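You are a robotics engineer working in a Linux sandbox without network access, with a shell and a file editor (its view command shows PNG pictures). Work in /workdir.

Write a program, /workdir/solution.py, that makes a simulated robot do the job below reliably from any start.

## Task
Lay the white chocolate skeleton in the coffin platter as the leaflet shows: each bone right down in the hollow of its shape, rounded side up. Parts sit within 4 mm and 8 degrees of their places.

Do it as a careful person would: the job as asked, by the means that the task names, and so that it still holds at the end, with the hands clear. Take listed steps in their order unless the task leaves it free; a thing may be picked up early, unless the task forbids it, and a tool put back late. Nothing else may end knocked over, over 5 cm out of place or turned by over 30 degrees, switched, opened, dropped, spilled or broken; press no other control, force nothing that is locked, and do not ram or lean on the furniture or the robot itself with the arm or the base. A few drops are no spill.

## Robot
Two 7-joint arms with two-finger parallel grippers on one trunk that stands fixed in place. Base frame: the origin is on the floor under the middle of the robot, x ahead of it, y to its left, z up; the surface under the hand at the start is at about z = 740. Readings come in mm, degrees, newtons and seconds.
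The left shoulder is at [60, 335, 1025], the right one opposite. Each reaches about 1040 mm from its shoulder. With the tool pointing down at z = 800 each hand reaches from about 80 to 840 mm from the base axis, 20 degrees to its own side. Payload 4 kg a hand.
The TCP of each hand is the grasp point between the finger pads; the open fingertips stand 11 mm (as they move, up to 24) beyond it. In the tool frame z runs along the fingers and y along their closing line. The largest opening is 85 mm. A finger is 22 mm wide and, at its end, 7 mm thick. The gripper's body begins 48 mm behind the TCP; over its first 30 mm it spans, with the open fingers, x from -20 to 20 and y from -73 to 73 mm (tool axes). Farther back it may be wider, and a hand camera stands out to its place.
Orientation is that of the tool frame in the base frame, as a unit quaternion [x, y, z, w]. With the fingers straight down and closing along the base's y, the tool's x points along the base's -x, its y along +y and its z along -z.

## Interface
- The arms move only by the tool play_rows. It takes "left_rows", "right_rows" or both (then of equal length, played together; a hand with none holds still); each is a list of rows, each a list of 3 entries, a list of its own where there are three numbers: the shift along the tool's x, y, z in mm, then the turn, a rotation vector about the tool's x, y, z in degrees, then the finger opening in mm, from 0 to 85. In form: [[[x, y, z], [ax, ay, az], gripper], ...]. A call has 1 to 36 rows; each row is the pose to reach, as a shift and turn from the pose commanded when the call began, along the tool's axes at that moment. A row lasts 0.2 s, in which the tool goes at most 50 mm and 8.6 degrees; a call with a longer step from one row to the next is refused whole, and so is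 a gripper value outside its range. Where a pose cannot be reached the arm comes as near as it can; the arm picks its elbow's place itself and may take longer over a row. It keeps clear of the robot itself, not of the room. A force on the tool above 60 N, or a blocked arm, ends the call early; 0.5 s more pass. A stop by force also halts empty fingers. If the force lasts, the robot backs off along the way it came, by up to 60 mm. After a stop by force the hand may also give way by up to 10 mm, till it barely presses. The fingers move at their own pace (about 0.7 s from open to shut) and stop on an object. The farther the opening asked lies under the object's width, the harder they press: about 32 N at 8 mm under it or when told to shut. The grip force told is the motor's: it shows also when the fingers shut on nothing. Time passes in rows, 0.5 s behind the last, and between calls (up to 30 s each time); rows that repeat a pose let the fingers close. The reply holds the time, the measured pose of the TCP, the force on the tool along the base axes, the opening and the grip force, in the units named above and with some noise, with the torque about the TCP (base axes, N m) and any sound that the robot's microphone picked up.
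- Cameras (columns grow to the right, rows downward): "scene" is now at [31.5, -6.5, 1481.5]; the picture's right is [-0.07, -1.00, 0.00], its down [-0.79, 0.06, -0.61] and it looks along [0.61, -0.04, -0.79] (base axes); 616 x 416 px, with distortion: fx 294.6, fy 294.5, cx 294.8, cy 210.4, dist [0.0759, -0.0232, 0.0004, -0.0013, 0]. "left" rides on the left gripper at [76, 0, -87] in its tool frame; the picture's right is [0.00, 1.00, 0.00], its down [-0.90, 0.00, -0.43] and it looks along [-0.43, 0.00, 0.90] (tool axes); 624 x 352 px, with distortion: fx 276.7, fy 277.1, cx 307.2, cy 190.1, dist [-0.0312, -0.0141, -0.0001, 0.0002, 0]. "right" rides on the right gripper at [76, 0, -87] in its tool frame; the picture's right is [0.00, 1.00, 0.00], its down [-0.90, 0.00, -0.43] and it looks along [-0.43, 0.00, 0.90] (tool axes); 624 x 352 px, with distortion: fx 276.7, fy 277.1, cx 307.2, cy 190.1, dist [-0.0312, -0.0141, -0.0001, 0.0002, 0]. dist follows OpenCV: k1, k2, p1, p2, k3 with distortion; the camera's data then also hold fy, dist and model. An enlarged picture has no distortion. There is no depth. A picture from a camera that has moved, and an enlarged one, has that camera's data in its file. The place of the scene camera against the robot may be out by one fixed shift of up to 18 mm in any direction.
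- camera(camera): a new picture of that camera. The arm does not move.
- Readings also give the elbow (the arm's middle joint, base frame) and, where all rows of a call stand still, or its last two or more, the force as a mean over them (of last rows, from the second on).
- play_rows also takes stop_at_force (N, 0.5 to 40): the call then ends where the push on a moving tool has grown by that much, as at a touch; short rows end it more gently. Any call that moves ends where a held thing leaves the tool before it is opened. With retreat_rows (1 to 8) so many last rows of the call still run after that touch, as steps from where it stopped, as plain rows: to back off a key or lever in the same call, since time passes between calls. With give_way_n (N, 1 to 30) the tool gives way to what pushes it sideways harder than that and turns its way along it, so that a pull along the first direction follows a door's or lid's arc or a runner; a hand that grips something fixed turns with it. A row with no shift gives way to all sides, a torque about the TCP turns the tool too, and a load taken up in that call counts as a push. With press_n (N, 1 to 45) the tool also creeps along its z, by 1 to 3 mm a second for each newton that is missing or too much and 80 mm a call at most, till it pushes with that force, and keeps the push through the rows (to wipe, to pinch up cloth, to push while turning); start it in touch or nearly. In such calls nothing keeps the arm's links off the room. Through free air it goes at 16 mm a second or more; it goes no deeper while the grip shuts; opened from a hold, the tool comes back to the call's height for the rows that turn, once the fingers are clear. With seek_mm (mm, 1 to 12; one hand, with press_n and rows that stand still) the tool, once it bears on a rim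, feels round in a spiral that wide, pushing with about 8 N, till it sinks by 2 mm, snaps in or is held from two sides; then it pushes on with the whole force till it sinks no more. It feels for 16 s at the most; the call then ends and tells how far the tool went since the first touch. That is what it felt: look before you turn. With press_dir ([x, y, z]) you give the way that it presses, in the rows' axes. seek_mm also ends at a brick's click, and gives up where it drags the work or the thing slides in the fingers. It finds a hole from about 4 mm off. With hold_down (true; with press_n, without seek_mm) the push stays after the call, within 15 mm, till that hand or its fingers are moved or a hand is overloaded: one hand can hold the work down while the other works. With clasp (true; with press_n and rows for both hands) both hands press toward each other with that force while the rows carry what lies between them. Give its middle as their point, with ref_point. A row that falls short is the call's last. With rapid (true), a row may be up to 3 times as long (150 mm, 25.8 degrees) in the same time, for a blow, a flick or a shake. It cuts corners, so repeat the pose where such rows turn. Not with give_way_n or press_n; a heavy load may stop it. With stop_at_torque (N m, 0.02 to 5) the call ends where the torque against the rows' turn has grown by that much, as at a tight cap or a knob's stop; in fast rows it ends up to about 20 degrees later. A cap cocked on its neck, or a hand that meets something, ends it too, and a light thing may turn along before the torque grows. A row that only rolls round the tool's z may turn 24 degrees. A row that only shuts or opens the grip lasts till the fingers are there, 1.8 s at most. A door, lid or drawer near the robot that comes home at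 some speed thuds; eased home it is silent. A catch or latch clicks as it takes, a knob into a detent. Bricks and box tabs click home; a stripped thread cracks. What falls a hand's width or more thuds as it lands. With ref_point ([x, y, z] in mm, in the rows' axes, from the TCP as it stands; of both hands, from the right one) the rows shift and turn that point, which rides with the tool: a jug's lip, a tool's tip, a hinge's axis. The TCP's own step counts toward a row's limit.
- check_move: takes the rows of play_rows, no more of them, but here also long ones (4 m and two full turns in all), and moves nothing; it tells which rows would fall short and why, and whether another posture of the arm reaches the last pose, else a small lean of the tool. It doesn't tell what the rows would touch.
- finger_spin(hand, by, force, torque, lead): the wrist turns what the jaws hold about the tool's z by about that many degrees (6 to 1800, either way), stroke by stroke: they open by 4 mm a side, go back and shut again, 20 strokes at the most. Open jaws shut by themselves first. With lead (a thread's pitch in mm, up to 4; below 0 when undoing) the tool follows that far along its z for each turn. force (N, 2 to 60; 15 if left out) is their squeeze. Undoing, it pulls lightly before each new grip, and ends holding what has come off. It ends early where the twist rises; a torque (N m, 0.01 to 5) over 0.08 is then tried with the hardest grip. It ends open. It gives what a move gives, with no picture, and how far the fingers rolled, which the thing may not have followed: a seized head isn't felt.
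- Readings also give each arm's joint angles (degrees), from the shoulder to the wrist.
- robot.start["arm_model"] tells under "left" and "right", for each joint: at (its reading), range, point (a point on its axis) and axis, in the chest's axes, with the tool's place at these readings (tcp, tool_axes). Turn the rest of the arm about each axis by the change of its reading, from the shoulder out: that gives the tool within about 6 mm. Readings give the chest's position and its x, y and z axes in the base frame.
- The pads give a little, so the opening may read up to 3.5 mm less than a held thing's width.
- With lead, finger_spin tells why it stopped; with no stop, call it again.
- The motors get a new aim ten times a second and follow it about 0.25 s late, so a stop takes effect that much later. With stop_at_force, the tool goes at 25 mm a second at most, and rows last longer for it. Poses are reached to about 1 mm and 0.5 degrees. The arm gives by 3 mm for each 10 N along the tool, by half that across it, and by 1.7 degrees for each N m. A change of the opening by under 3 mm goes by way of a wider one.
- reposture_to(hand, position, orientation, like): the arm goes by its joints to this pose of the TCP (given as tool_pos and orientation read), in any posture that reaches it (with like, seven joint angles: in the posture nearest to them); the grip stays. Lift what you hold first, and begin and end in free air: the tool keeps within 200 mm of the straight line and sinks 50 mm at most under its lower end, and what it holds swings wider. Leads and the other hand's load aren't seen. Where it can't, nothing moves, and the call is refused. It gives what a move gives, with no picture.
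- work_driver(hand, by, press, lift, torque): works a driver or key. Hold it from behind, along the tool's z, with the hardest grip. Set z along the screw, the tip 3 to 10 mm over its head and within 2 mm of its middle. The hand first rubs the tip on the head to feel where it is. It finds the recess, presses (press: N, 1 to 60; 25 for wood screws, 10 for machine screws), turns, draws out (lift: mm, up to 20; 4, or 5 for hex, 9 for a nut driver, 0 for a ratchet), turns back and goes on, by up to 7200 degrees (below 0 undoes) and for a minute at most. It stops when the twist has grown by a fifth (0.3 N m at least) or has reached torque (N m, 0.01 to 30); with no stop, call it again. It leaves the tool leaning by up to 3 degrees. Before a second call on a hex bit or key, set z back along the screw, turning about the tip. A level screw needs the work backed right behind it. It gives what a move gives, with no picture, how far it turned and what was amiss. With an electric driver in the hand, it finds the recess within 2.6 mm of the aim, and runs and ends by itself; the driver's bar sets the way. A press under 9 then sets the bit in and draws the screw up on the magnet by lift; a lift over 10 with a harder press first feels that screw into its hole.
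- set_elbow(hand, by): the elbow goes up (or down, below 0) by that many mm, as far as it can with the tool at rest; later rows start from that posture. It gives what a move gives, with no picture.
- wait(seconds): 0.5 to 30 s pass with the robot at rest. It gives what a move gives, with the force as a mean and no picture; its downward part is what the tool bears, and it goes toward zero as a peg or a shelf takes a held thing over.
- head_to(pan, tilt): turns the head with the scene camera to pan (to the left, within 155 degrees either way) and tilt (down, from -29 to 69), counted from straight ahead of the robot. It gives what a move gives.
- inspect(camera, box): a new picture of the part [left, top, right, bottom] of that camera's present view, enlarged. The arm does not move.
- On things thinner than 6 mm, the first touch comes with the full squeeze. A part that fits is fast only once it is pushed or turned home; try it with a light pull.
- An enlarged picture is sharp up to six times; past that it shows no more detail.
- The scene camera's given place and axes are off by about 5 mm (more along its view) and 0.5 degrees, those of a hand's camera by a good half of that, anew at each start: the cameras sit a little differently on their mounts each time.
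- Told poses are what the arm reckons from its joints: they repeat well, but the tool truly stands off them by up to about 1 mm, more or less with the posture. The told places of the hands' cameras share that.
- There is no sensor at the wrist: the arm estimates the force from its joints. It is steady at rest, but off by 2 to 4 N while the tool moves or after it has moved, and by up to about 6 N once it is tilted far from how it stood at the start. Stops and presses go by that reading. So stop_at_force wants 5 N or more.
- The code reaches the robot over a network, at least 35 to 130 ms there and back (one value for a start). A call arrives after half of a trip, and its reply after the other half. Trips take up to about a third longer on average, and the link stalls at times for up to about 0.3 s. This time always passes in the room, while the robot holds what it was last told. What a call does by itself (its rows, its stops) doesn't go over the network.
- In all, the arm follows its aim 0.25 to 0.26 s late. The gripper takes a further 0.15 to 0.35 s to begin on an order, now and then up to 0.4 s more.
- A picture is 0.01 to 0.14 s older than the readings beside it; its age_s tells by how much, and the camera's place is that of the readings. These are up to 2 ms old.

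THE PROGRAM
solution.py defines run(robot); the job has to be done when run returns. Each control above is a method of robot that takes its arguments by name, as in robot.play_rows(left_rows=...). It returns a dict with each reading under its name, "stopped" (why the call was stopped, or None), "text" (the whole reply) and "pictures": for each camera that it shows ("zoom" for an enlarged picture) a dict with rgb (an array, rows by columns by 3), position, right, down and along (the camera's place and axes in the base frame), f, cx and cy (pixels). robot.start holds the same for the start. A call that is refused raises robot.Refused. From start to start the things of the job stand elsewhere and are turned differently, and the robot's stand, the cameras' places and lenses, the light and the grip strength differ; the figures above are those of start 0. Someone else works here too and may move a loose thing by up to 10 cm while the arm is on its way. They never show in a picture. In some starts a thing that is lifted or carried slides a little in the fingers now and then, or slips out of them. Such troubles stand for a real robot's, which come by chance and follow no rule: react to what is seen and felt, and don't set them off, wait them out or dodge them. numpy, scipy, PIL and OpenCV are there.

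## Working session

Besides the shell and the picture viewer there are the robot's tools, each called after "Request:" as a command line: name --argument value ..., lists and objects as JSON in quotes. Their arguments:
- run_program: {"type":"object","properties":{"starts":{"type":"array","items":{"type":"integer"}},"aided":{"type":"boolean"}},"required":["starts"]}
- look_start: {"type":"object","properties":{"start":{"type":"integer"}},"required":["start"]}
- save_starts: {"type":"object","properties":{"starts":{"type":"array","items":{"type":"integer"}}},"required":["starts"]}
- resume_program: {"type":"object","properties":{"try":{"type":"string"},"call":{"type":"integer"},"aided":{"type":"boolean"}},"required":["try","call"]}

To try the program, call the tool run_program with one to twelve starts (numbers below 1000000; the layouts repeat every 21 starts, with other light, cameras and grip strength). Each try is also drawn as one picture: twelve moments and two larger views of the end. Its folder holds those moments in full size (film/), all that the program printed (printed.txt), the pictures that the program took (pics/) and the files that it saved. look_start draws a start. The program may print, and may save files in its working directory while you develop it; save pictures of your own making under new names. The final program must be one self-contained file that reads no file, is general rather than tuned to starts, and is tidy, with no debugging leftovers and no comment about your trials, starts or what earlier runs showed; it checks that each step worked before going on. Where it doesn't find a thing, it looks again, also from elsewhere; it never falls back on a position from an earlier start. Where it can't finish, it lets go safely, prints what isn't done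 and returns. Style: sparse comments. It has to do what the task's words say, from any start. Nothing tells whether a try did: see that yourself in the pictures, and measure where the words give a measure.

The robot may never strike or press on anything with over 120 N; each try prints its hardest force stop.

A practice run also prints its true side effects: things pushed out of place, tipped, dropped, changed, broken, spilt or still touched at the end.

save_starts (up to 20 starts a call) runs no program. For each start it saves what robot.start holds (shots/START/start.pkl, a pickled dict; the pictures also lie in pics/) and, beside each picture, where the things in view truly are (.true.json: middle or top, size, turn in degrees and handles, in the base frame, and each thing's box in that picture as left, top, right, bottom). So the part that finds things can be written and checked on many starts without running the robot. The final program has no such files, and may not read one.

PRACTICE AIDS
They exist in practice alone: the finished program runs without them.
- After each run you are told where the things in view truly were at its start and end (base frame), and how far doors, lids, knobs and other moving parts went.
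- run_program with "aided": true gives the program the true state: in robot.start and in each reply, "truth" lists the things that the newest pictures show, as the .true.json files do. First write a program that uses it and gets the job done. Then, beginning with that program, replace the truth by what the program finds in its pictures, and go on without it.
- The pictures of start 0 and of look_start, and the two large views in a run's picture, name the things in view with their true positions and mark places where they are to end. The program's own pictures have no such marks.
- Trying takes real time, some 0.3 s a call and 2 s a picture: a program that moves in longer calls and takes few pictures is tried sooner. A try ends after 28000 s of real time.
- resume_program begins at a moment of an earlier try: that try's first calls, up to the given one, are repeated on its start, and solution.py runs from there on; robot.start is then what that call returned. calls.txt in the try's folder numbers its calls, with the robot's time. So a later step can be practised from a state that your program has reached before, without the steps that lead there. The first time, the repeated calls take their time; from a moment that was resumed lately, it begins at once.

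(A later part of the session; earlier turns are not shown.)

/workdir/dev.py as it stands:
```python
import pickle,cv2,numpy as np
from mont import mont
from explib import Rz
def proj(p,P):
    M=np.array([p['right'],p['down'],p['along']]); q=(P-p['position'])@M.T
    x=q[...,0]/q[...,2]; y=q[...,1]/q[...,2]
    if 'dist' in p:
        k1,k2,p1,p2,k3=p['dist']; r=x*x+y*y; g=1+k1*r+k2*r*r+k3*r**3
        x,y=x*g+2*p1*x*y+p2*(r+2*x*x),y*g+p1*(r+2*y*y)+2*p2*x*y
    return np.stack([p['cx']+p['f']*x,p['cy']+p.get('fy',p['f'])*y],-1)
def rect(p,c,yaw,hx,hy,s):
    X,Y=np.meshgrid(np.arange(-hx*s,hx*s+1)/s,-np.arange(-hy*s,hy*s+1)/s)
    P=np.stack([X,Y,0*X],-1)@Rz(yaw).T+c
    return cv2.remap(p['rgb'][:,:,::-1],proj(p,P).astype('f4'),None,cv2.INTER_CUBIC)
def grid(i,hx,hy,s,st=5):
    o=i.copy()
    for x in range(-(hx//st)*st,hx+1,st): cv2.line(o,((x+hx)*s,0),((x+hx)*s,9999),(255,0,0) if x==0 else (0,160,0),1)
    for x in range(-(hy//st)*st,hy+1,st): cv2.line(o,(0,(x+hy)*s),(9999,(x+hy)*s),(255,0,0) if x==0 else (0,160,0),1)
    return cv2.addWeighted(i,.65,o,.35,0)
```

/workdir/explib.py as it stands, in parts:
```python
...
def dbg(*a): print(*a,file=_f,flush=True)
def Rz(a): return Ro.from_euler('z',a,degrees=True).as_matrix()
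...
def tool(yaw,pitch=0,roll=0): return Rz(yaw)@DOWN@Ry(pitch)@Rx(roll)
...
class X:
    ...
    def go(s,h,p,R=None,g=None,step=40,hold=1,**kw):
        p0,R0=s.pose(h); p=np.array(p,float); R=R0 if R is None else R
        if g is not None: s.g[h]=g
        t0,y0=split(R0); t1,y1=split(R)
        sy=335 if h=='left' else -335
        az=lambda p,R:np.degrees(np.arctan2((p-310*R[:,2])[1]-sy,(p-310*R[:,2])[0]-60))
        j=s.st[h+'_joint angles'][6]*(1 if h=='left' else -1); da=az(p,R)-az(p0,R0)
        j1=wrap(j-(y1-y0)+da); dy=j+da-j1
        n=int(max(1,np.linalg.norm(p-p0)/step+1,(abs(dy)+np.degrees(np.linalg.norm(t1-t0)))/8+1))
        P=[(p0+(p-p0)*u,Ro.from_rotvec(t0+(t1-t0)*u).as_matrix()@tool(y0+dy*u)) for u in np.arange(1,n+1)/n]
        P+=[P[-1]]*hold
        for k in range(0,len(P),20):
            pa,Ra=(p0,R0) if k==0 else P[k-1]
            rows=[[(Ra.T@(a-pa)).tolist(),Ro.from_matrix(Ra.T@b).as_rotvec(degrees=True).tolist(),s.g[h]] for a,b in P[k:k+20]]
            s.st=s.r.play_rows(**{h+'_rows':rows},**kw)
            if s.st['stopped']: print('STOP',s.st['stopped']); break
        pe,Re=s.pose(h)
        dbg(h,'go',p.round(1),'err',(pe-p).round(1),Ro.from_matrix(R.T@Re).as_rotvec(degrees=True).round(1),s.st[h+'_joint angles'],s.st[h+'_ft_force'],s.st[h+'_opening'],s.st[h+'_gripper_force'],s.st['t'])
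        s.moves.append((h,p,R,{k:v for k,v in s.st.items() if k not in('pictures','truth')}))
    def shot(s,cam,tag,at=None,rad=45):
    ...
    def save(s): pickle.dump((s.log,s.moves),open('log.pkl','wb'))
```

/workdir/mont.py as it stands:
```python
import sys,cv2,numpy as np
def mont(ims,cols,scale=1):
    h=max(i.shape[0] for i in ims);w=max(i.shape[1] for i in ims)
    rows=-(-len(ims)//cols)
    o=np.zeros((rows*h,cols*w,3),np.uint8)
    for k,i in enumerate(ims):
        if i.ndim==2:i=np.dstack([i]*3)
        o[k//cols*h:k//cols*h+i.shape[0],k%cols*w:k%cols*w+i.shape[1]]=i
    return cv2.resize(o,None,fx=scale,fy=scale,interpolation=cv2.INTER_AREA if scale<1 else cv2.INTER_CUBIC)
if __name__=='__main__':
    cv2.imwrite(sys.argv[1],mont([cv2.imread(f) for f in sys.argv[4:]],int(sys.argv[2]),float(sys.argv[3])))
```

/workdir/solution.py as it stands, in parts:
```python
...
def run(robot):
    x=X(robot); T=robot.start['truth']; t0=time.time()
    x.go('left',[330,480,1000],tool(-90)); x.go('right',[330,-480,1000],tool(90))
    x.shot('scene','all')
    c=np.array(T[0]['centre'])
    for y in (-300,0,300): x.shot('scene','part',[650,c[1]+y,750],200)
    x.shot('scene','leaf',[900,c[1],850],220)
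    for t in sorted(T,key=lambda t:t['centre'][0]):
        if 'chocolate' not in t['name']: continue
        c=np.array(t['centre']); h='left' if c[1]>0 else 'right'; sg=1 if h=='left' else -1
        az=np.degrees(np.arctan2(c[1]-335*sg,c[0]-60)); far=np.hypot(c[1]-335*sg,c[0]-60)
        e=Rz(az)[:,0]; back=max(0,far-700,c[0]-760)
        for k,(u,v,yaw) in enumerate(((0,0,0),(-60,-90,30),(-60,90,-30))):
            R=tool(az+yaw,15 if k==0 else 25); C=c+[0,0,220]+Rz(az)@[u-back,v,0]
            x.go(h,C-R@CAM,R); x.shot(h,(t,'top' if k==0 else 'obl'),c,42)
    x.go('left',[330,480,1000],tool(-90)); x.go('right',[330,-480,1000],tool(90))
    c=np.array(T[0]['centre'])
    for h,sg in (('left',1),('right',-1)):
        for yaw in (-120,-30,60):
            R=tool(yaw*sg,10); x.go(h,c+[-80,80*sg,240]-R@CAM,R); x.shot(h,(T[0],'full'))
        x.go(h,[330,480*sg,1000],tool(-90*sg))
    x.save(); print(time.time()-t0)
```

View /workdir/pics/a.png

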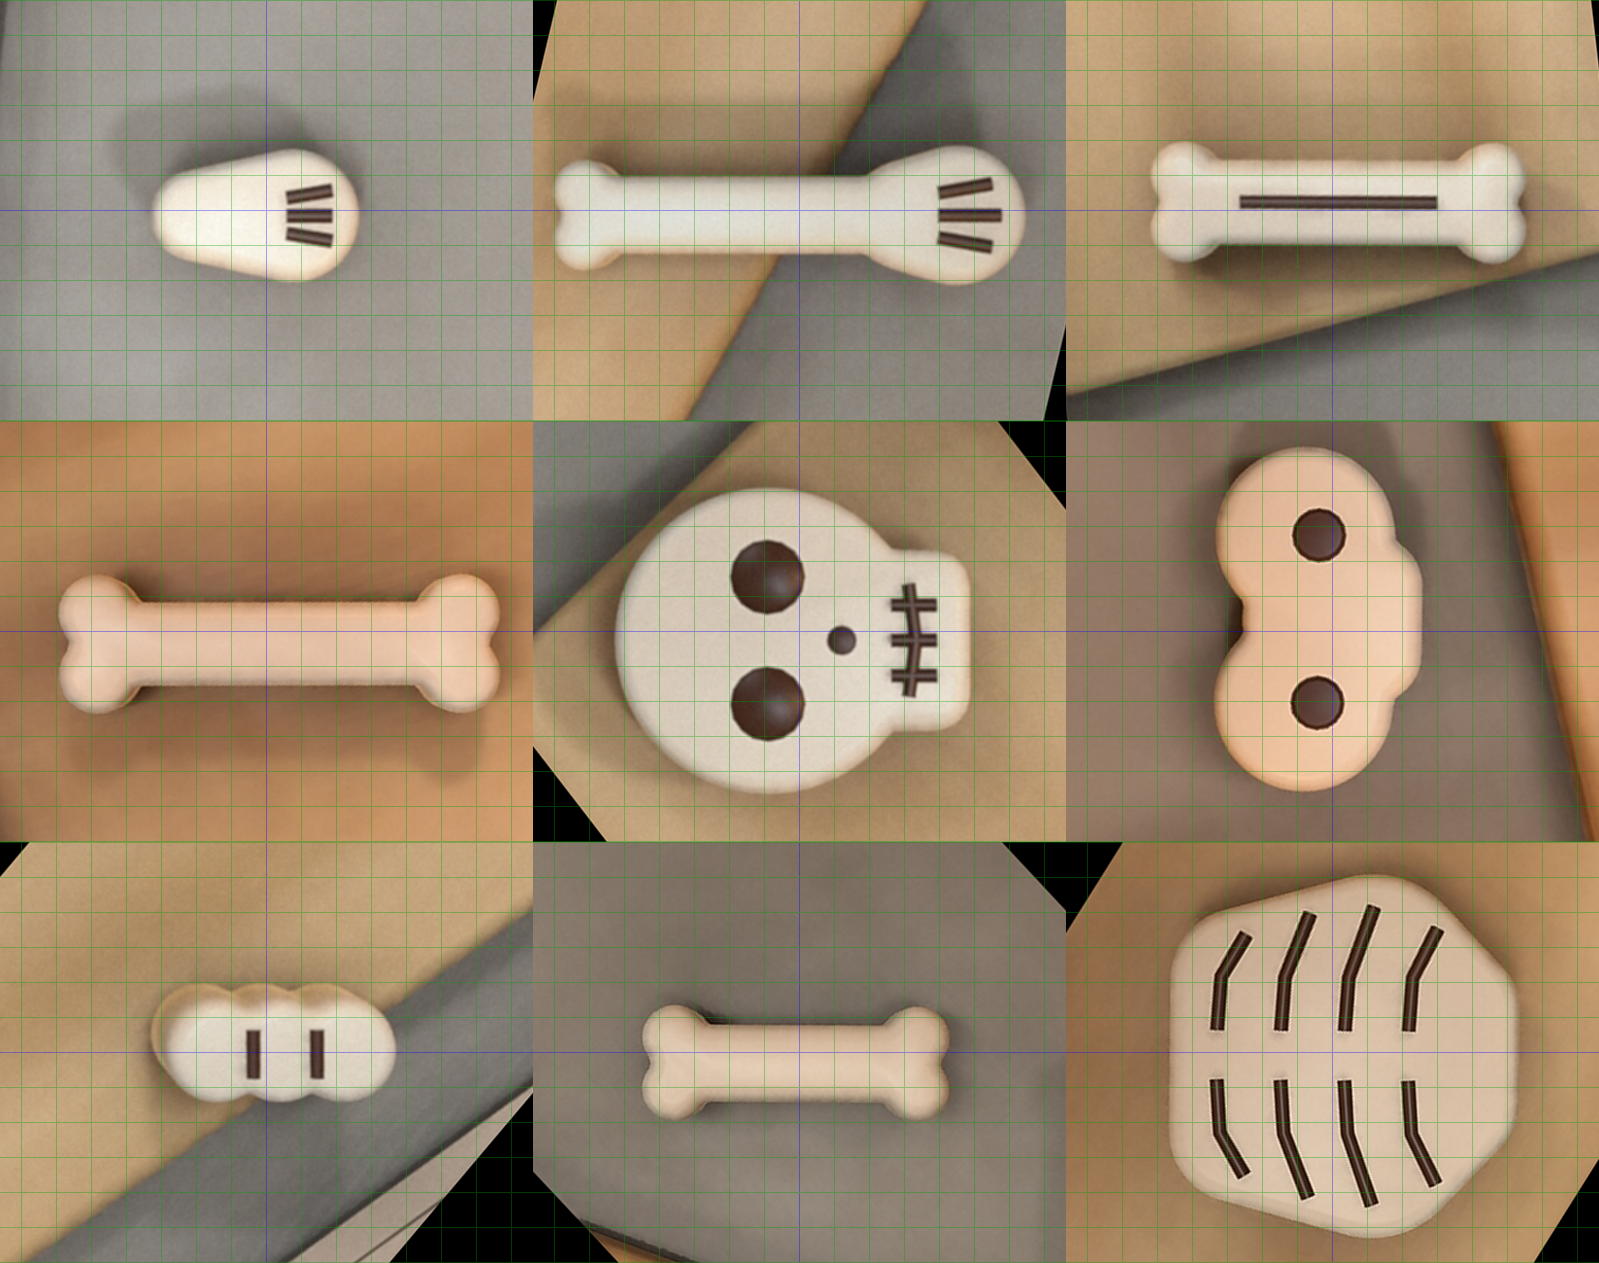

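View /workdir/pics/b.png

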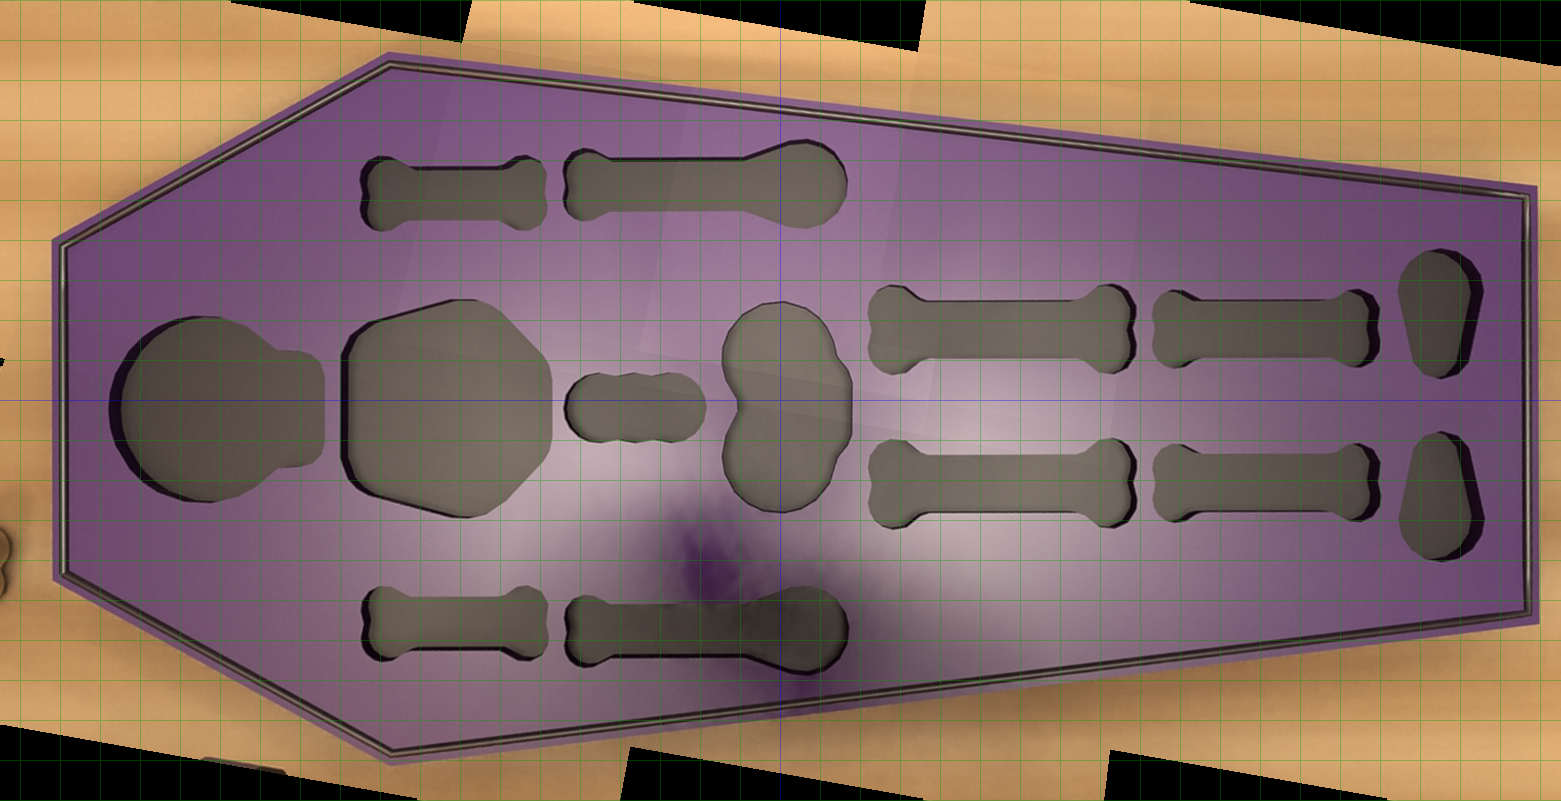

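```bash
cd /workdir; mkdir -p src
cat > src/a_base.py <<'E'
"""Lays the white chocolate skeleton in the coffin platter. Units: mm, degrees, newtons."""
import itertools

import cv2
import numpy as np
from scipy import ndimage, sparse
from scipy.optimize import least_squares
from scipy.spatial.transform import Rotation

X, Y, Z = np.eye(3)


# ---------------------------------------------------------------- poses

def unit(v):
    return v / np.maximum(np.linalg.norm(v, axis=-1, keepdims=True), 1e-9)


def turn(vector):
    return cv2.Rodrigues(np.radians(np.asarray(vector, float)))[0]


def turn_of(matrix):
    return Rotation.from_matrix(matrix[:3, :3]).as_rotvec(degrees=True)


def swing(a, b):
    """Rotation vector of the shortest turn from direction a to direction b."""
    axis = np.cross(a, b)
    return unit(axis) * np.degrees(np.arctan2(np.linalg.norm(axis), a @ b))


def pose(rotation=np.eye(3), position=(0, 0, 0)):
    result = np.eye(4)
    result[:3, :3], result[:3, 3] = rotation, position
    return result


def inverse(frame):
    return pose(frame[:3, :3].T, -frame[:3, :3].T @ frame[:3, 3])


def apply(frame, points):
    return points @ frame[:3, :3].T + frame[:3, 3]


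def shifted(frame, shift):
    return pose(frame[:3, :3], frame[:3, 3] + shift)


def nudged(frame, step):
    return pose(turn(step[3:]) @ frame[:3, :3], frame[:3, 3] + step[:3])


def difference(a, b):
    """The shift and turn, in base axes, that take b to a."""
    return np.r_[a[:3, 3] - b[:3, 3], turn_of(a[:3, :3] @ b[:3, :3].T)]


def apart(a, b):
    step = difference(a, b)
    return np.linalg.norm(step[:3]), np.linalg.norm(step[3:])


def bearing(v):
    return np.degrees(np.arctan2(v[1], v[0]))


def angle(a, b):
    return np.degrees(np.arccos(np.clip(unit(a) @ unit(b), -1, 1)))


def wrap(degrees):
    return (degrees + 180) % 360 - 180


def lifted(xy, z):
    return np.column_stack([xy, np.full(len(xy), z)])


E
cat > src/b_shapes.py <<'E'
# ---------------------------------------------------------------- shapes of the kit

HALF = 8.0  # half a bone's thickness; a bone's frame is at its middle, z through the rounded side
PROFILE = [(-8, 1.1), (-4, 0), (5, 0), (6.15, 0.23), (7.1, 0.88), (7.8, 1.85), (8, 3)]  # height, inset
PLATTER_HEIGHT, HOLLOW_DEPTH, HOLLOW_PLAY, BOARD_HEIGHT = 14.0, 5.0, 1.1, 12.0
PLATTER_OUTLINE = np.array([(-183, 42), (-183, -42), (-100, -88), (183, -54), (183, 54), (-100, 88)], float)
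OUTLINE, MARK, CREASE, RIM, BORDER = range(5)  # kinds of edge


def mirrored(points):
    return list(points) + [(p[0], -p[1], *p[2:]) for p in points if p[1]]


def rounded(circles, grow=0.0):
    """Anticlockwise polygon round a set of circles (x, y, radius)."""
    circles = np.array(circles, float)
    around = np.linspace(0, 2 * np.pi, 48 if circles[:, 2].max() > 9 else 24, endpoint=False)
    ways = np.column_stack([np.cos(around), np.sin(around)])
    outer = circles[np.argmax(ways @ circles[:, :2].T + circles[:, 2], axis=1)]
    return outer[:, :2] + (outer[:, 2:] + grow) * ways


def sides(polygon):
    along = np.roll(polygon, -1, axis=0) - polygon
    length = np.maximum(np.hypot(along[:, 0], along[:, 1]), 1e-9)
    return length, along[:, 1::-1] * [1, -1] / length[:, None]


def outside(polygon, points):
    """How far points lie outside a convex polygon (below 0: inside)."""
    normals = sides(polygon)[1]
    return (points[..., :2] @ normals.T - (polygon[:, :2] * normals).sum(1)).max(-1)


def boundary(polygons, spacing):
    """Points and outward normals round a union of convex polygons; further columns ride along."""
    points, normals = [], []
    for polygon in polygons:
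        length, normal = sides(polygon)
        ends = np.cumsum(length)
        count = max(4, round(ends[-1] / spacing))
        at = (np.arange(count) + 0.5) * ends[-1] / count
        side = np.searchsorted(ends, at)
        rest = ((ends[side] - at) / length[side])[:, None]
        point = rest * polygon[side] + (1 - rest) * polygon[(side + 1) % len(polygon)]
        free = np.ones(count, bool)
        for other in polygons:
            if other is not polygon:
                free &= outside(other, point) > -0.01 * spacing
        points.append(point[free])
        normals.append(normal[side][free])
    return np.vstack(points), np.vstack(normals)


def stroke(a, b, half_width=0.95):
    a, b = np.array(a, float), np.array(b, float)
    side = unit(b - a)[::-1] * [1, -1] * half_width
    return np.array([a + side, b + side, b - side, a - side])


def flat_edges(polygons, z, spacing):
    points, normals = boundary(polygons, spacing)
    return lifted(points, z), lifted(normals[:, ::-1] * [-1, 1], 0)


def seen_flat(points, tangents, to_camera, kind, from_below=False):
    """Edges as a camera sees them: model points, normals in the picture, kinds."""
    q, t = apply(to_camera, points), tangents @ to_camera[:3, :3].T
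    along = unit(t[:, :2] - q[:, :2] * t[:, 2:] / q[:, 2:])
    return points, along[:, ::-1] * ([1, -1] if from_below else [-1, 1]), np.full(len(points), kind)


def joined(parts):
    return [np.concatenate(column) for column in zip(*parts)]


class Shape:
    def __init__(self, name, pieces, grips, lines=(), dots=(), reversible=False):
        self.name, self.pieces, self.reversible = name, pieces, reversible
        self.grips = grips  # closing axis, x of the grip's middle, width, cost
        self.solids = [np.vstack([lifted(rounded(piece, -inset), z) for z, inset in PROFILE]) for piece in pieces]
        self.corners = np.vstack(self.solids)
        self.radius = np.linalg.norm(self.corners, axis=1).max()
        self.crease = flat_edges(self.outline(-PROFILE[0][1]), -HALF, 1.2)
        marks = [stroke(a, b) for line in lines for a, b in zip(line, line[1:])] + [rounded([dot]) for dot in dots]
        self.marks = flat_edges(marks, HALF + 0.3, 1.6) if marks else None
        wall = boundary(self.outline(), 3.0)[0]
        self.skin = np.vstack([lifted(wall, z) for z in (-6, 0, 6.5)])

    def outline(self, grow=0.0):
        return [rounded(piece, grow) for piece in self.pieces]

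    def edges(self, to_camera, spacing=1.2):
        hulls = []
        for solid in self.solids:
            q = apply(to_camera, solid)
            flat = q[:, :2] * (to_camera[2, 3] / q[:, 2:])
            order = cv2.convexHull((flat - flat[0]).astype(np.float32), returnPoints=False)[:, 0]
            hulls.append(np.hstack([flat[order], solid[order]]))
        points, normals = boundary(hulls, spacing)
        parts = [(points[:, 2:], normals, np.full(len(points), OUTLINE))]
        eye = inverse(to_camera)[:3, 3]
        if self.marks and unit(eye - HALF * Z)[2] > 0.25:
            parts.append(seen_flat(*self.marks, to_camera, MARK))
        if unit(eye + HALF * Z)[2] < -0.15:
            crease = seen_flat(*self.crease, to_camera, CREASE, from_below=True)
            q = apply(to_camera, crease[0])
            flat = q[:, :2] * (to_camera[2, 3] / q[:, 2:])
            inner = np.min([outside(hull, flat) for hull in hulls], axis=0) < -0.6
            parts.append([column[inner] for column in crease])
        return joined(parts)

    def lowest(self, frame):
        return apply(frame, self.corners)[:, 2].min()


def knobs(x, radius):
    return [[(x, 0.8 * radius, radius)], [(x, -0.8 * radius, radius)]]


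def long_bone(name, length, shaft, knob, lines=()):
    end = length / 2 - knob
    pieces = [[(3.3 - end, 0, shaft / 2), (end - 3.3, 0, shaft / 2)]] + knobs(end, knob) + knobs(-end, knob)
    return Shape(name, pieces, [(Y, 0, shaft, 0), (X, 0, length, 12)], lines, reversible=True)


SKULL = Shape("skull", [[(-3.5, 0, 22)], mirrored([(10, 8, 5), (20.5, 8, 5)])],
              [(Y, -3.5, 44, 0), (X, 0, 51, 0)],
              [[(14, y), (20.5, y)] for y in (-5, 0, 5)] + [[(16.5, -8), (17.5, 0), (16.5, 8)]],
              mirrored([(-3.5, 9, 5.2), (7, 0, 2.1)]))
RIBS = Shape("rib cage", [mirrored([(-15, 11, 10), (4, 14, 12), (17, 7, 8)])],
             [(Y, 4, 52, 6), (X, 0, 50, 0)],
             [[(x, 3.5 * s), (x + 0.5, 11 * s), (x + 4, y * s)]
              for x, y in ((-18, 17), (-9, 20), (0, 21), (9, 18)) for s in (-1, 1)])
PELVIS = Shape("pelvis", [[(-2, 12, 13)], [(-2, -12, 13)], mirrored([(-5, 6, 6), (9, 6, 6)])],
               [(Y, -2, 50, 6), (X, 0, 30, 0)], dots=mirrored([(0, 12, 3.7)]))
SPINE = Shape("spine", [[(x, 0, 7.5)] for x in (-9, 0, 9)], [(Y, 0, 15, 0), (X, 0, 33, 12)],
              [[(x, -3.4), (x, 3.4)] for x in (-4.5, 4.5)], reversible=True)
UPPER_ARM = long_bone("upper arm bone", 44, 11, 4.6)
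FOREARM = Shape("forearm", [[(-26.3, 0, 5.5), (14, 0, 5.5)], [(14, 0, 6.3), (24, 0, 10)]] + knobs(-29.6, 4.4),
                [(Y, -4, 11, 0), (X, 0, 68, 12)],
                [[(21.2, 0), (30.2, 0)], [(21.2, 3.2), (28.8, 4.6)], [(21.2, -3.2), (28.8, -4.6)]])
THIGH = long_bone("thigh bone", 64, 12, 5.6)
SHIN = long_bone("shin bone", 54, 12, 4.8, [[(-14, 0), (14, 0)]])
FOOT = Shape("foot", [[(-9, 0, 6), (5.5, 0, 9.5)]], [(X, 0, 30, 0), (Y, 5.5, 19, 6)],
             [[(4.5, 0), (11, 0)], [(4.5, 2.6), (11, 3.6)], [(4.5, -2.6), (11, -3.6)]])
SHAPES = [SKULL, RIBS, PELVIS, SPINE, UPPER_ARM, FOREARM, THIGH, SHIN, FOOT]


class Hollow:
    def __init__(self, step, shape, x, y, yaw=0):
        self.step, self.shape = step, shape
        self.seat = pose(turn(Z * yaw), (x, y, HALF - HOLLOW_DEPTH))  # the platter's frame is on its top face
        points, tangents = flat_edges(shape.outline(HOLLOW_PLAY), HOLLOW_DEPTH - HALF, 2.0)
        self.rim = apply(self.seat, points), tangents @ self.seat[:3, :3].T


# The first number is the step of the leaflet.
HOLLOWS = [Hollow(2, RIBS, -86, 0), Hollow(2, SKULL, -142.5, 0), Hollow(3, PELVIS, -2, 0), Hollow(3, SPINE, -39.5, 0)]
HOLLOWS += [Hollow(step, shape, x, side * y, side * yaw)
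            for step, shape, x, y, yaw in [(4, UPPER_ARM, -84, 53, 0), (4, FOREARM, -22, 55, 0), (5, THIGH, 51, 19, 0),
                                           (5, SHIN, 116, 19, 0), (6, FOOT, 159, 22.5, 90)] for side in (1, -1)]


class PlatterModel:
    rims = joined([hollow.rim for hollow in HOLLOWS])
    border = flat_edges([PLATTER_OUTLINE], 0, 3.0)

    def edges(self, to_camera):
        return joined([seen_flat(*self.rims, to_camera, RIM), seen_flat(*self.border, to_camera, BORDER)])


PLATTER = PlatterModel()


def fingertip(opening):
    """How far the fingertips stand beyond the TCP; the fingers swing on links."""
    return np.sqrt(57.15 ** 2 - (opening / 2 - 5.5) ** 2) - 32.75


def hand_boxes(opening):
    """The hand as boxes (low corner, high corner) in the tool frame; the two fingertips come first."""
    gap, tip = opening / 2, fingertip(opening)
    finger = [((-11, gap, tip - 20), (11, gap + 8, tip)),
              ((-11, gap, tip - 38), (11, gap + 14, tip - 20)),
              ((-19, gap - 2, -60), (19, gap + 36, tip - 38))]
    boxes = []
    for low, high in finger:
        boxes += [(low, high), ((low[0], -high[1], low[2]), (high[0], -low[1], high[2]))]
    return np.array(boxes, float)


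E
cat > src/c_vision.py <<'E'
# ---------------------------------------------------------------- pictures

class View:
    """An undistorted picture and the pose of its camera."""

    def __init__(self, picture, correction=np.eye(4), tool=None, opening=None):
        axes = np.array([picture["right"], picture["down"], picture["along"]], float).T
        self.told = pose(Rotation.from_matrix(axes).as_matrix(), picture["position"])
        self.frame = self.told @ correction
        self.focal, self.centre = picture["f"], np.array([picture["cx"], picture["cy"]]) - 0.5
        self.tool, self.opening = tool, opening
        self.rgb = np.asarray(picture["rgb"], np.uint8)
        self.size = np.array(self.rgb.shape[1::-1])
        self.log = np.log(cv2.GaussianBlur(self.rgb.astype(np.float32), (0, 0), 0.7) + 15)
        self.eye = self.frame[:3, 3]

    def project(self, points):
        q = (points - self.eye) @ self.frame[:3, :3]
        return self.centre + self.focal * q[..., :2] / np.maximum(q[..., 2:], 1)

    def on_level(self, pixels, z):
        rays = lifted((pixels - self.centre) / self.focal, 1) @ self.frame[:3, :3].T
        return self.eye + rays * (z - self.eye[2]) / rays[:, 2:]

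    def sample(self, pixels):
        return cv2.remap(self.log, pixels.astype(np.float32), None, cv2.INTER_LINEAR, borderMode=cv2.BORDER_REPLICATE)

    def shows(self, points, covers=()):
        """Which points are in the picture, not behind a finger and not behind one of the convex covers."""
        pixels = self.project(points)
        shown = ((pixels > 3) & (pixels < self.size - 4)).all(-1)
        if self.tool is not None:
            to_tool = inverse(self.tool)
            eye = apply(to_tool, self.eye)
            rays = apply(to_tool, points) - eye + 1e-9
            for low, high in hand_boxes(self.opening):
                a, b = (low - [1, 0.3, 1] - eye) / rays, (high + [1, 0.3, 1] - eye) / rays
                shown &= np.minimum(a, b).max(-1) > np.minimum(np.maximum(a, b).min(-1), 1)
        for cover in covers:
            hull = cv2.convexHull(self.project(cover).astype(np.float32))[:, 0]
            shown &= outside(hull.astype(float), pixels) > 1.5
        return shown


def edge_strength(slope, kinds):
    """How much a colour slope, taken outward, looks like each kind of edge."""
    red, green, blue = np.moveaxis(slope, -1, 0)
    light, warm, purple = (red + green + blue) / 3, red - blue, 0.35 * red + 0.65 * blue - green
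    kinds = kinds[:, None]
    outline = np.hypot(np.where(blue < 0, blue, 0.4 * blue), 1.5 * warm)
    rim = np.maximum(light, 0) * 0.6 + np.maximum(purple, 0) * 1.5
    border = np.maximum(-purple, 0) * 1.5 + np.maximum(warm, 0)
    strength = np.select([kinds == OUTLINE, kinds == MARK, kinds == CREASE, kinds == RIM],
                         [outline, 0.25 * light, -light, rim], border)
    return np.maximum(strength, 0)


class Traces:
    """The picture along short lines across the edges that a model has at a given pose."""

    def __init__(self, view, model, frame, reach, covers=(), floor=None):
        points, normals, kinds = model.edges(inverse(view.frame) @ frame)
        world = apply(frame, points)
        keep = view.shows(world, covers)
        if floor is not None:
            keep &= world[:, 2] > floor
        self.view, self.points, self.normals, self.kinds = view, points[keep], normals[keep], kinds[keep]
        self.count = len(self.points)
        if not self.count:
            return
        self.pixels = view.project(world[keep])
        self.mm = np.median((world[keep] - view.eye) @ view.frame[:3, 2]) / view.focal
        step = max(0.7, 0.12 / self.mm)
        half = int(max(reach / self.mm, 6) / step)
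        self.offsets = np.arange(-half, half + 1) * step
        across = np.arange(-half - 1, half + 2) * step
        lines = self.pixels[:, None] + across[None, :, None] * self.normals[:, None]
        beside = (self.normals[:, ::-1] * [1, -1])[:, None] * max(0.8, 0.35 / self.mm)
        colours = (view.sample(lines - beside) + view.sample(lines) + view.sample(lines + beside)) / 3
        strength = edge_strength((colours[:, 2:] - colours[:, :-2]) / (2 * step), self.kinds)
        shading = ndimage.grey_opening(strength, size=(1, int(8 / step) | 1))
        power = (strength - 0.8 * shading) ** 2 + 0.004 ** 2
        self.odds = power / power.mean(1, keepdims=True)

    def equations(self, frame, spread):
        """Normal equations for the step that puts the model's edges on the nearest good edges."""
        view = self.view
        world = apply(frame, self.points)
        now = ((view.project(world) - self.pixels) * self.normals).sum(1)
        sigma = max(spread / self.mm, 1.0)
        away = self.offsets - now[:, None]
        bell = np.exp(-0.5 * (away / sigma) ** 2)
        chance = bell * self.odds ** 1.5
        total = chance.sum(1) + 1e-9
        miss = (chance * away).sum(1) / total
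        scatter = (chance * away ** 2).sum(1) / total - miss ** 2
        support = total / (bell.sum(1) + 1e-3)
        weight = support / (support + 2) / (scatter + 0.3 * sigma ** 2 + miss ** 2) / 4
        q = (world - view.eye) @ view.frame[:3, :3]
        depth = -(self.normals * q[:, :2]).sum(1) / q[:, 2]
        pull = (np.column_stack([self.normals, depth]) * view.focal / q[:, 2:]) @ view.frame[:3, :3].T
        jacobian = np.hstack([pull, np.radians(np.cross(world - frame[:3, 3], pull))])
        return (jacobian.T * weight) @ jacobian, jacobian.T @ (weight * miss)

    def evidence(self):
        near = np.exp(-0.5 * (self.offsets / max(0.35 / self.mm, 1.2)) ** 2)
        return np.log(np.clip((self.odds * near).max(1), 0.5, 6) / 2)


class Fit:
    """A model's pose, and how well the pictures bear it out."""

    def __init__(self, model, frame, views, information=None, **hidden):
        self.model, self.frame, self.information = model, frame, information
        traces = [Traces(view, model, frame, 3.0, **hidden) for view in views]
        evidence = np.concatenate([trace.evidence() for trace in traces if trace.count] + [[]])
        self.count, self.score = len(evidence), evidence.sum()
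        self.share = (evidence > 0).mean() if self.count else 0.0


def stiffness(shift, rotation, axes=np.eye(3)):
    """Information matrix of a pose that is known to within these spreads along the given axes."""
    both = np.kron(np.eye(2), axes)
    return both @ np.diag(1 / np.r_[np.ones(3) * shift, np.ones(3) * rotation] ** 2) @ both.T


def align(model, frame, views, prior, spreads=(1.5, 0.7, 0.3), anchor=None, **hidden):
    anchor = frame if anchor is None else anchor
    information = prior
    for spread in spreads:
        traces = [Traces(view, model, frame, max(3.0, 3 * spread), **hidden) for view in views]
        for factor in (1.0, 0.85, 0.7):
            information, gradient = prior.copy(), prior @ difference(anchor, frame)
            for trace in traces:
                if trace.count:
                    more, pull = trace.equations(frame, spread * factor)
                    information, gradient = information + more, gradient + 1.3 * pull
            frame = nudged(frame, np.linalg.solve(information, gradient))
    return Fit(model, frame, views, information, **hidden)


E
cat > build.sh <<'E'
#!/bin/bash
# usage: build.sh [extra files appended]
cd /workdir; cat src/[a-h]_*.py > core.py; cat core.py "$@" > solution.py
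E
chmod +x build.sh; ./build.sh
cat >> dev.py <<'E'
from core import *
BY={'chocolate '+s.name:s for s in SHAPES}
def draw(v,model,frame,img=None,sc=1,**hid):
    i=cv2.resize(v.rgb[:,:,::-1],None,fx=sc,fy=sc,interpolation=cv2.INTER_CUBIC) if img is None else img
    t=Traces(v,model,frame,3.0,**hid)
    if t.count:
        for p,e in zip(t.pixels,t.evidence()):
            cv2.circle(i,tuple((((p+.5)*sc-.5)*16).astype(int).tolist()),14,(0,255,0) if e>0 else (0,0,255),-1,cv2.LINE_AA,4)
    return i
def label(i,s):
    i=np.ascontiguousarray(i); cv2.putText(i,s,(4,16),0,.55,(0,0,0),3); cv2.putText(i,s,(4,16),0,.55,(255,255,0),1); return i
np.set_printoptions(precision=2,suppress=True,linewidth=160)
E
cat > t1.py <<'E'
from dev import *
ims=[]
for r in ('006_start11','006_start19'):
    L,M=pickle.load(open(f'runs/{r}/log.pkl','rb'))
    for e in L:
        if e['cam']!='scene' and e['tag'][1]=='full':
            p=dict(e['pic']); K=np.array([[p['f'],0,p['cx']-.5],[0,p['fy'],p['cy']-.5],[0,0,1]]); K2=K.copy(); K2[1,1]=p['f']
            p['rgb']=cv2.undistort(p['rgb'],K,np.array(p['dist']),None,K2)
            v=View(p,tool=pose(Rotation.from_quat(e['st'][e['cam']+'_orientation']).as_matrix(),e['st'][e['cam']+'_tool_pos']),opening=85)
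            t=e['tag'][0]; T=pose(turn(Z*t['yaw']),np.array(t['centre'])+7*Z)
            f=align(PLATTER,T,[v],stiffness(20,5),(4,2,1,.5,.3))
            print(r,e['cam'],difference(f.frame,T),f.count,round(f.share,2),np.sqrt(np.diag(np.linalg.inv(f.information))), (inverse(v.tool)@v.told)[:3,3])
            ims.append(draw(v,PLATTER,f.frame))
cv2.imwrite('pics/a.png',mont(ims[:4],2,1.2))
E
python3 t1.py
```

```text
006_start11 left [ 1.05 -0.9  -3.16 -0.18 -0.27 -0.22] 870 1.0 [0.15 0.13 0.42 0.23 0.28 0.11] [ 75.73  -0.22 -87.36]
006_start11 left [ 1.9   0.48 -4.08  0.6   0.94 -0.19] 420 1.0 [0.16 0.16 1.15 0.51 0.76 0.1 ] [ 76.97  -0.62 -87.26]
006_start11 left [ 0.03  1.43 -3.21  0.1  -0.05 -0.2 ] 979 1.0 [0.1  0.12 0.31 0.15 0.25 0.07] [ 77.2    0.64 -86.91]
006_start11 right [-2.16  2.62 -1.18  0.52  0.13  0.03] 864 0.94 [0.15 0.17 0.43 0.23 0.33 0.1 ] [ 76.87  -0.43 -86.77]
006_start11 right [ 0.41  1.77  0.87  0.92 -0.28  0.03] 466 0.97 [0.18 0.22 1.23 0.53 0.62 0.09] [ 76.02  -0.61 -86.81]
006_start11 right [ 0.13 -1.24 -0.51 -0.67 -0.29 -0.15] 912 0.94 [0.13 0.17 0.4  0.18 0.27 0.08] [ 75.92  -0.03 -86.65]
006_start19 left [-0.49 -1.4  -0.49 -0.06 -0.02 -0.09] 857 1.0 [0.14 0.13 0.39 0.21 0.26 0.1 ] [ 76.13   0.61 -87.5 ]
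006_start19 left [ 1.12 -0.76 -1.19  0.18  1.09 -0.17] 410 1.0 [0.16 0.16 1.13 0.5  0.76 0.1 ] [ 75.96  -0.28 -87.27]
006_start19 left [ 0.51  1.08 -0.08 -0.34 -0.29 -0.16] 951 1.0 [0.1  0.12 0.29 0.15 0.24 0.07] [ 76.36  -0.95 -87.32]
006_start19 right [ 0.03  3.89  2.9   0.55 -0.05 -0.36] 837 0.98 [0.15 0.16 0.41 0.22 0.31 0.1 ] [ 75.89  -0.46 -86.84]
006_start19 right [ 3.44 -0.62  3.94  0.37 -0.28 -0.29] 442 0.99 [0.18 0.21 1.19 0.52 0.6  0.09] [ 75.98   0.25 -86.58]
006_start19 right [-0.89 -4.47  1.91 -0.91  0.2  -0.5 ] 919 0.99 [0.12 0.16 0.38 0.17 0.25 0.08] [ 76.88   0.45 -86.42]
```

View /workdir/pics/a.png

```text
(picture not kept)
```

```bash
cd /workdir; cat explib.py > solution.py; cat >> solution.py <<'E'
def tipf(w): return np.sqrt(57.15**2-(w/2-5.5)**2)-32.75
def run(robot):
    x=X(robot); T=robot.start['truth']; t0=time.time()
    def rep(tag,r,h):
        x.st=r; dbg(tag,r['stopped'],r['t'],r[h+'_tool_pos'],r[h+'_orientation'],r[h+'_joint angles'],r[h+'_elbow'],r[h+'_ft_force'],r[h+'_opening'],r[h+'_gripper_force'],round(time.time()-t0,1))
    x.go('left',[330,480,1000],tool(-90))
    for k in range(3): rep('wait',robot.wait(seconds=.5),'left')
    rep('elbow',robot.set_elbow(hand='left',by=300),'left')
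    x.go('right',[400,-150,900],tool(0))
    rep('elbow',robot.set_elbow(hand='right',by=300),'right')
    R=tool(-90,55); x.go('left',[400,50,900],R)
    x.shot('left','hand'); x.shot('scene','hand',[400,-150,960],130)
    x.go('right',[400,-150,900],tool(90)); x.shot('left','hand'); x.shot('left','hand',[400,-150,915],60); x.shot('scene','hand',[400,-150,960],130)
    x.go('right',[400,-150,900],g=18,hold=4); x.shot('left','hand'); x.shot('left','hand',[400,-150,915],60)
    rep('repost',robot.reposture_to(hand='right',position=[330,-480,1000],orientation=Ro.from_matrix(tool(90)).as_quat().tolist(),like=[-28,10,0,113,0,60,118]),'right')
    for g in (85,50,12):
        x.go('left',[400,200,740+tipf(g)+6],tool(0),g=g,hold=4)
        for dz in (1,0,-1,-2):
            x.go('left',[400,200,740+tipf(g)+dz],hold=3)
        x.go('left',[400,200,790])
    for name,seat,w,gx,ax in (('thigh',(51,-19,0),12,0,90),('pelvis',(-2,0,0),30,0,0),('upper',(-84,-53,0),11,0,90),('forearm',(-22,-55,0),11,-4,90)):
        t=[t for t in T if name in t['name'] and t['centre'][1]>0][0]
        c=np.array(t['centre'])+Rz(t['yaw'])@[gx,0,0]; a=ax if abs(wrap(t['yaw']+ax))<130 else ax+180
        R=tool(t['yaw']+a); dz=np.array([0,0,-2+tipf(w)])
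        x.go('left',c+dz+[0,0,40],R,g=w+14,hold=3); x.shot('left',(t,'pre'),c,45)
        x.go('left',c+dz,step=10,hold=2); x.go('left',c+dz,g=w-3.5,hold=5)
        x.go('left',c+dz+[0,0,50],step=15); x.shot('left',(t,'held'),c+[0,0,50],45)
        s=np.array(T[0]['centre'])+Rz(-90)@([seat[0],seat[1],10]+Rz(seat[2])@[gx,0,0]); R=tool(-90+seat[2]+a)
        x.go('left',s+dz+[0,0,40],R); x.go('left',s+dz+[0,0,9],R,step=10,hold=2); x.shot('left',(t,'hover'),s,50)
        x.go('left',s+dz+[0,0,0],R,step=2,hold=2,stop_at_force=6)
        x.go('left',s+dz+[0,0,-2],R,step=1,hold=2,stop_at_force=6)
        x.go('left',s+dz,g=w+8,hold=4); x.go('left',s+dz+[0,0,50],step=15); x.shot('left',(t,'done'),s,50)
    x.save(); print(time.time()-t0)
E
```

```text
(no output)
```

Request:
run_program --starts '[16]' --aided true

```text
start 16: the program ran to its end; ended at 147 s after 95 calls; force stops 1, the hardest at 73 N; side effects: bone ribs is still touched; picture: runs/007_start16/film.png
truly, at the start (base frame, mm): coffin platter middle [650.0, -44.0, 759.0], turned -90.0 degrees; chocolate skull middle [606.0, -360.0, 760.0], turned 139.0 degrees; chocolate rib cage middle [472.0, 78.0, 756.0], turned 47.0 degrees; chocolate spine middle [517.0, -358.0, 760.0], turned -152.0 degrees; chocolate pelvis middle [551.0, 326.0, 760.0], turned 28.0 degrees; chocolate upper arm bone middle [471.0, 159.0, 748.0], turned 99.0 degrees; chocolate upper arm bone middle [668.0, -452.0, 748.0], turned -45.0 degrees; chocolate forearm middle [514.0, -125.0, 760.0], turned 66.0 degrees; chocolate forearm middle [627.0, 345.0, 760.0], turned 169.0 degrees; chocolate thigh bone middle [785.0, -388.0, 760.0], turned 169.0 degrees; chocolate thigh bone middle [614.0, 190.0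, 760.0], turned -99.0 degrees; chocolate shin bone middle [704.0, 229.0, 760.0], turned 11.0 degrees; chocolate shin bone middle [505.0, -421.0, 760.0], turned 169.0 degrees; chocolate foot middle [773.0, 113.0, 760.0], turned -24.0 degrees; chocolate foot middle [697.0, -354.0, 760.0], turned -75.0 degrees; bone board middle [650.0, -42.0, 746.0], turned -90.0 degrees
truly, at the end (base frame, mm): coffin platter middle [650.0, -44.0, 759.0], turned -90.0 degrees; chocolate skull middle [606.0, -360.0, 760.0], turned 139.0 degrees; chocolate rib cage middle [601.0, -18.0, 832.0], turned 30.0 degrees; chocolate spine middle [517.0, -358.0, 760.0], turned -152.0 degrees; chocolate pelvis middle [551.0, 326.0, 760.0], turned 28.0 degrees; chocolate upper arm bone middle [472.0, 159.0, 748.0], turned 99.0 degrees; chocolate upper arm bone middle [668.0, -452.0, 748.0], turned -45.0 degrees; chocolate forearm middle [514.0, -125.0, 760.0], turned 66.0 degrees; chocolate forearm middle [626.0, 346.0, 760.0], turned 169.0 degrees; chocolate thigh bone middle [785.0, -388.0, 760.0], turned 169.0 degrees; chocolate thigh bone middle [613.0, 191.0, 760.0], turned -99.0 degrees; chocolate shin bone middle [704.0, 229.0, 760.0], turned 11.0 degrees; chocolate shin bone middle [505.0, -421.0, 760.0], turned 169.0 degrees; chocolate foot middle [773.0, 113.0, 760.0], turned -24.0 degrees; chocolate foot middle [697.0, -354.0, 760.0], turned -75.0 degrees; bone board middle [650.0, -42.0, 746.0], turned -90.0 degrees
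STOP stopped in row 2 (left hand): the force on the tool passed its limit at 73 N (the readings are from after the stop); the commanded pose is now the measured one
STOP stopped in row 4 (left hand): the held thing left the tool; the commanded pose is now the measured one
99.25177192687988
```

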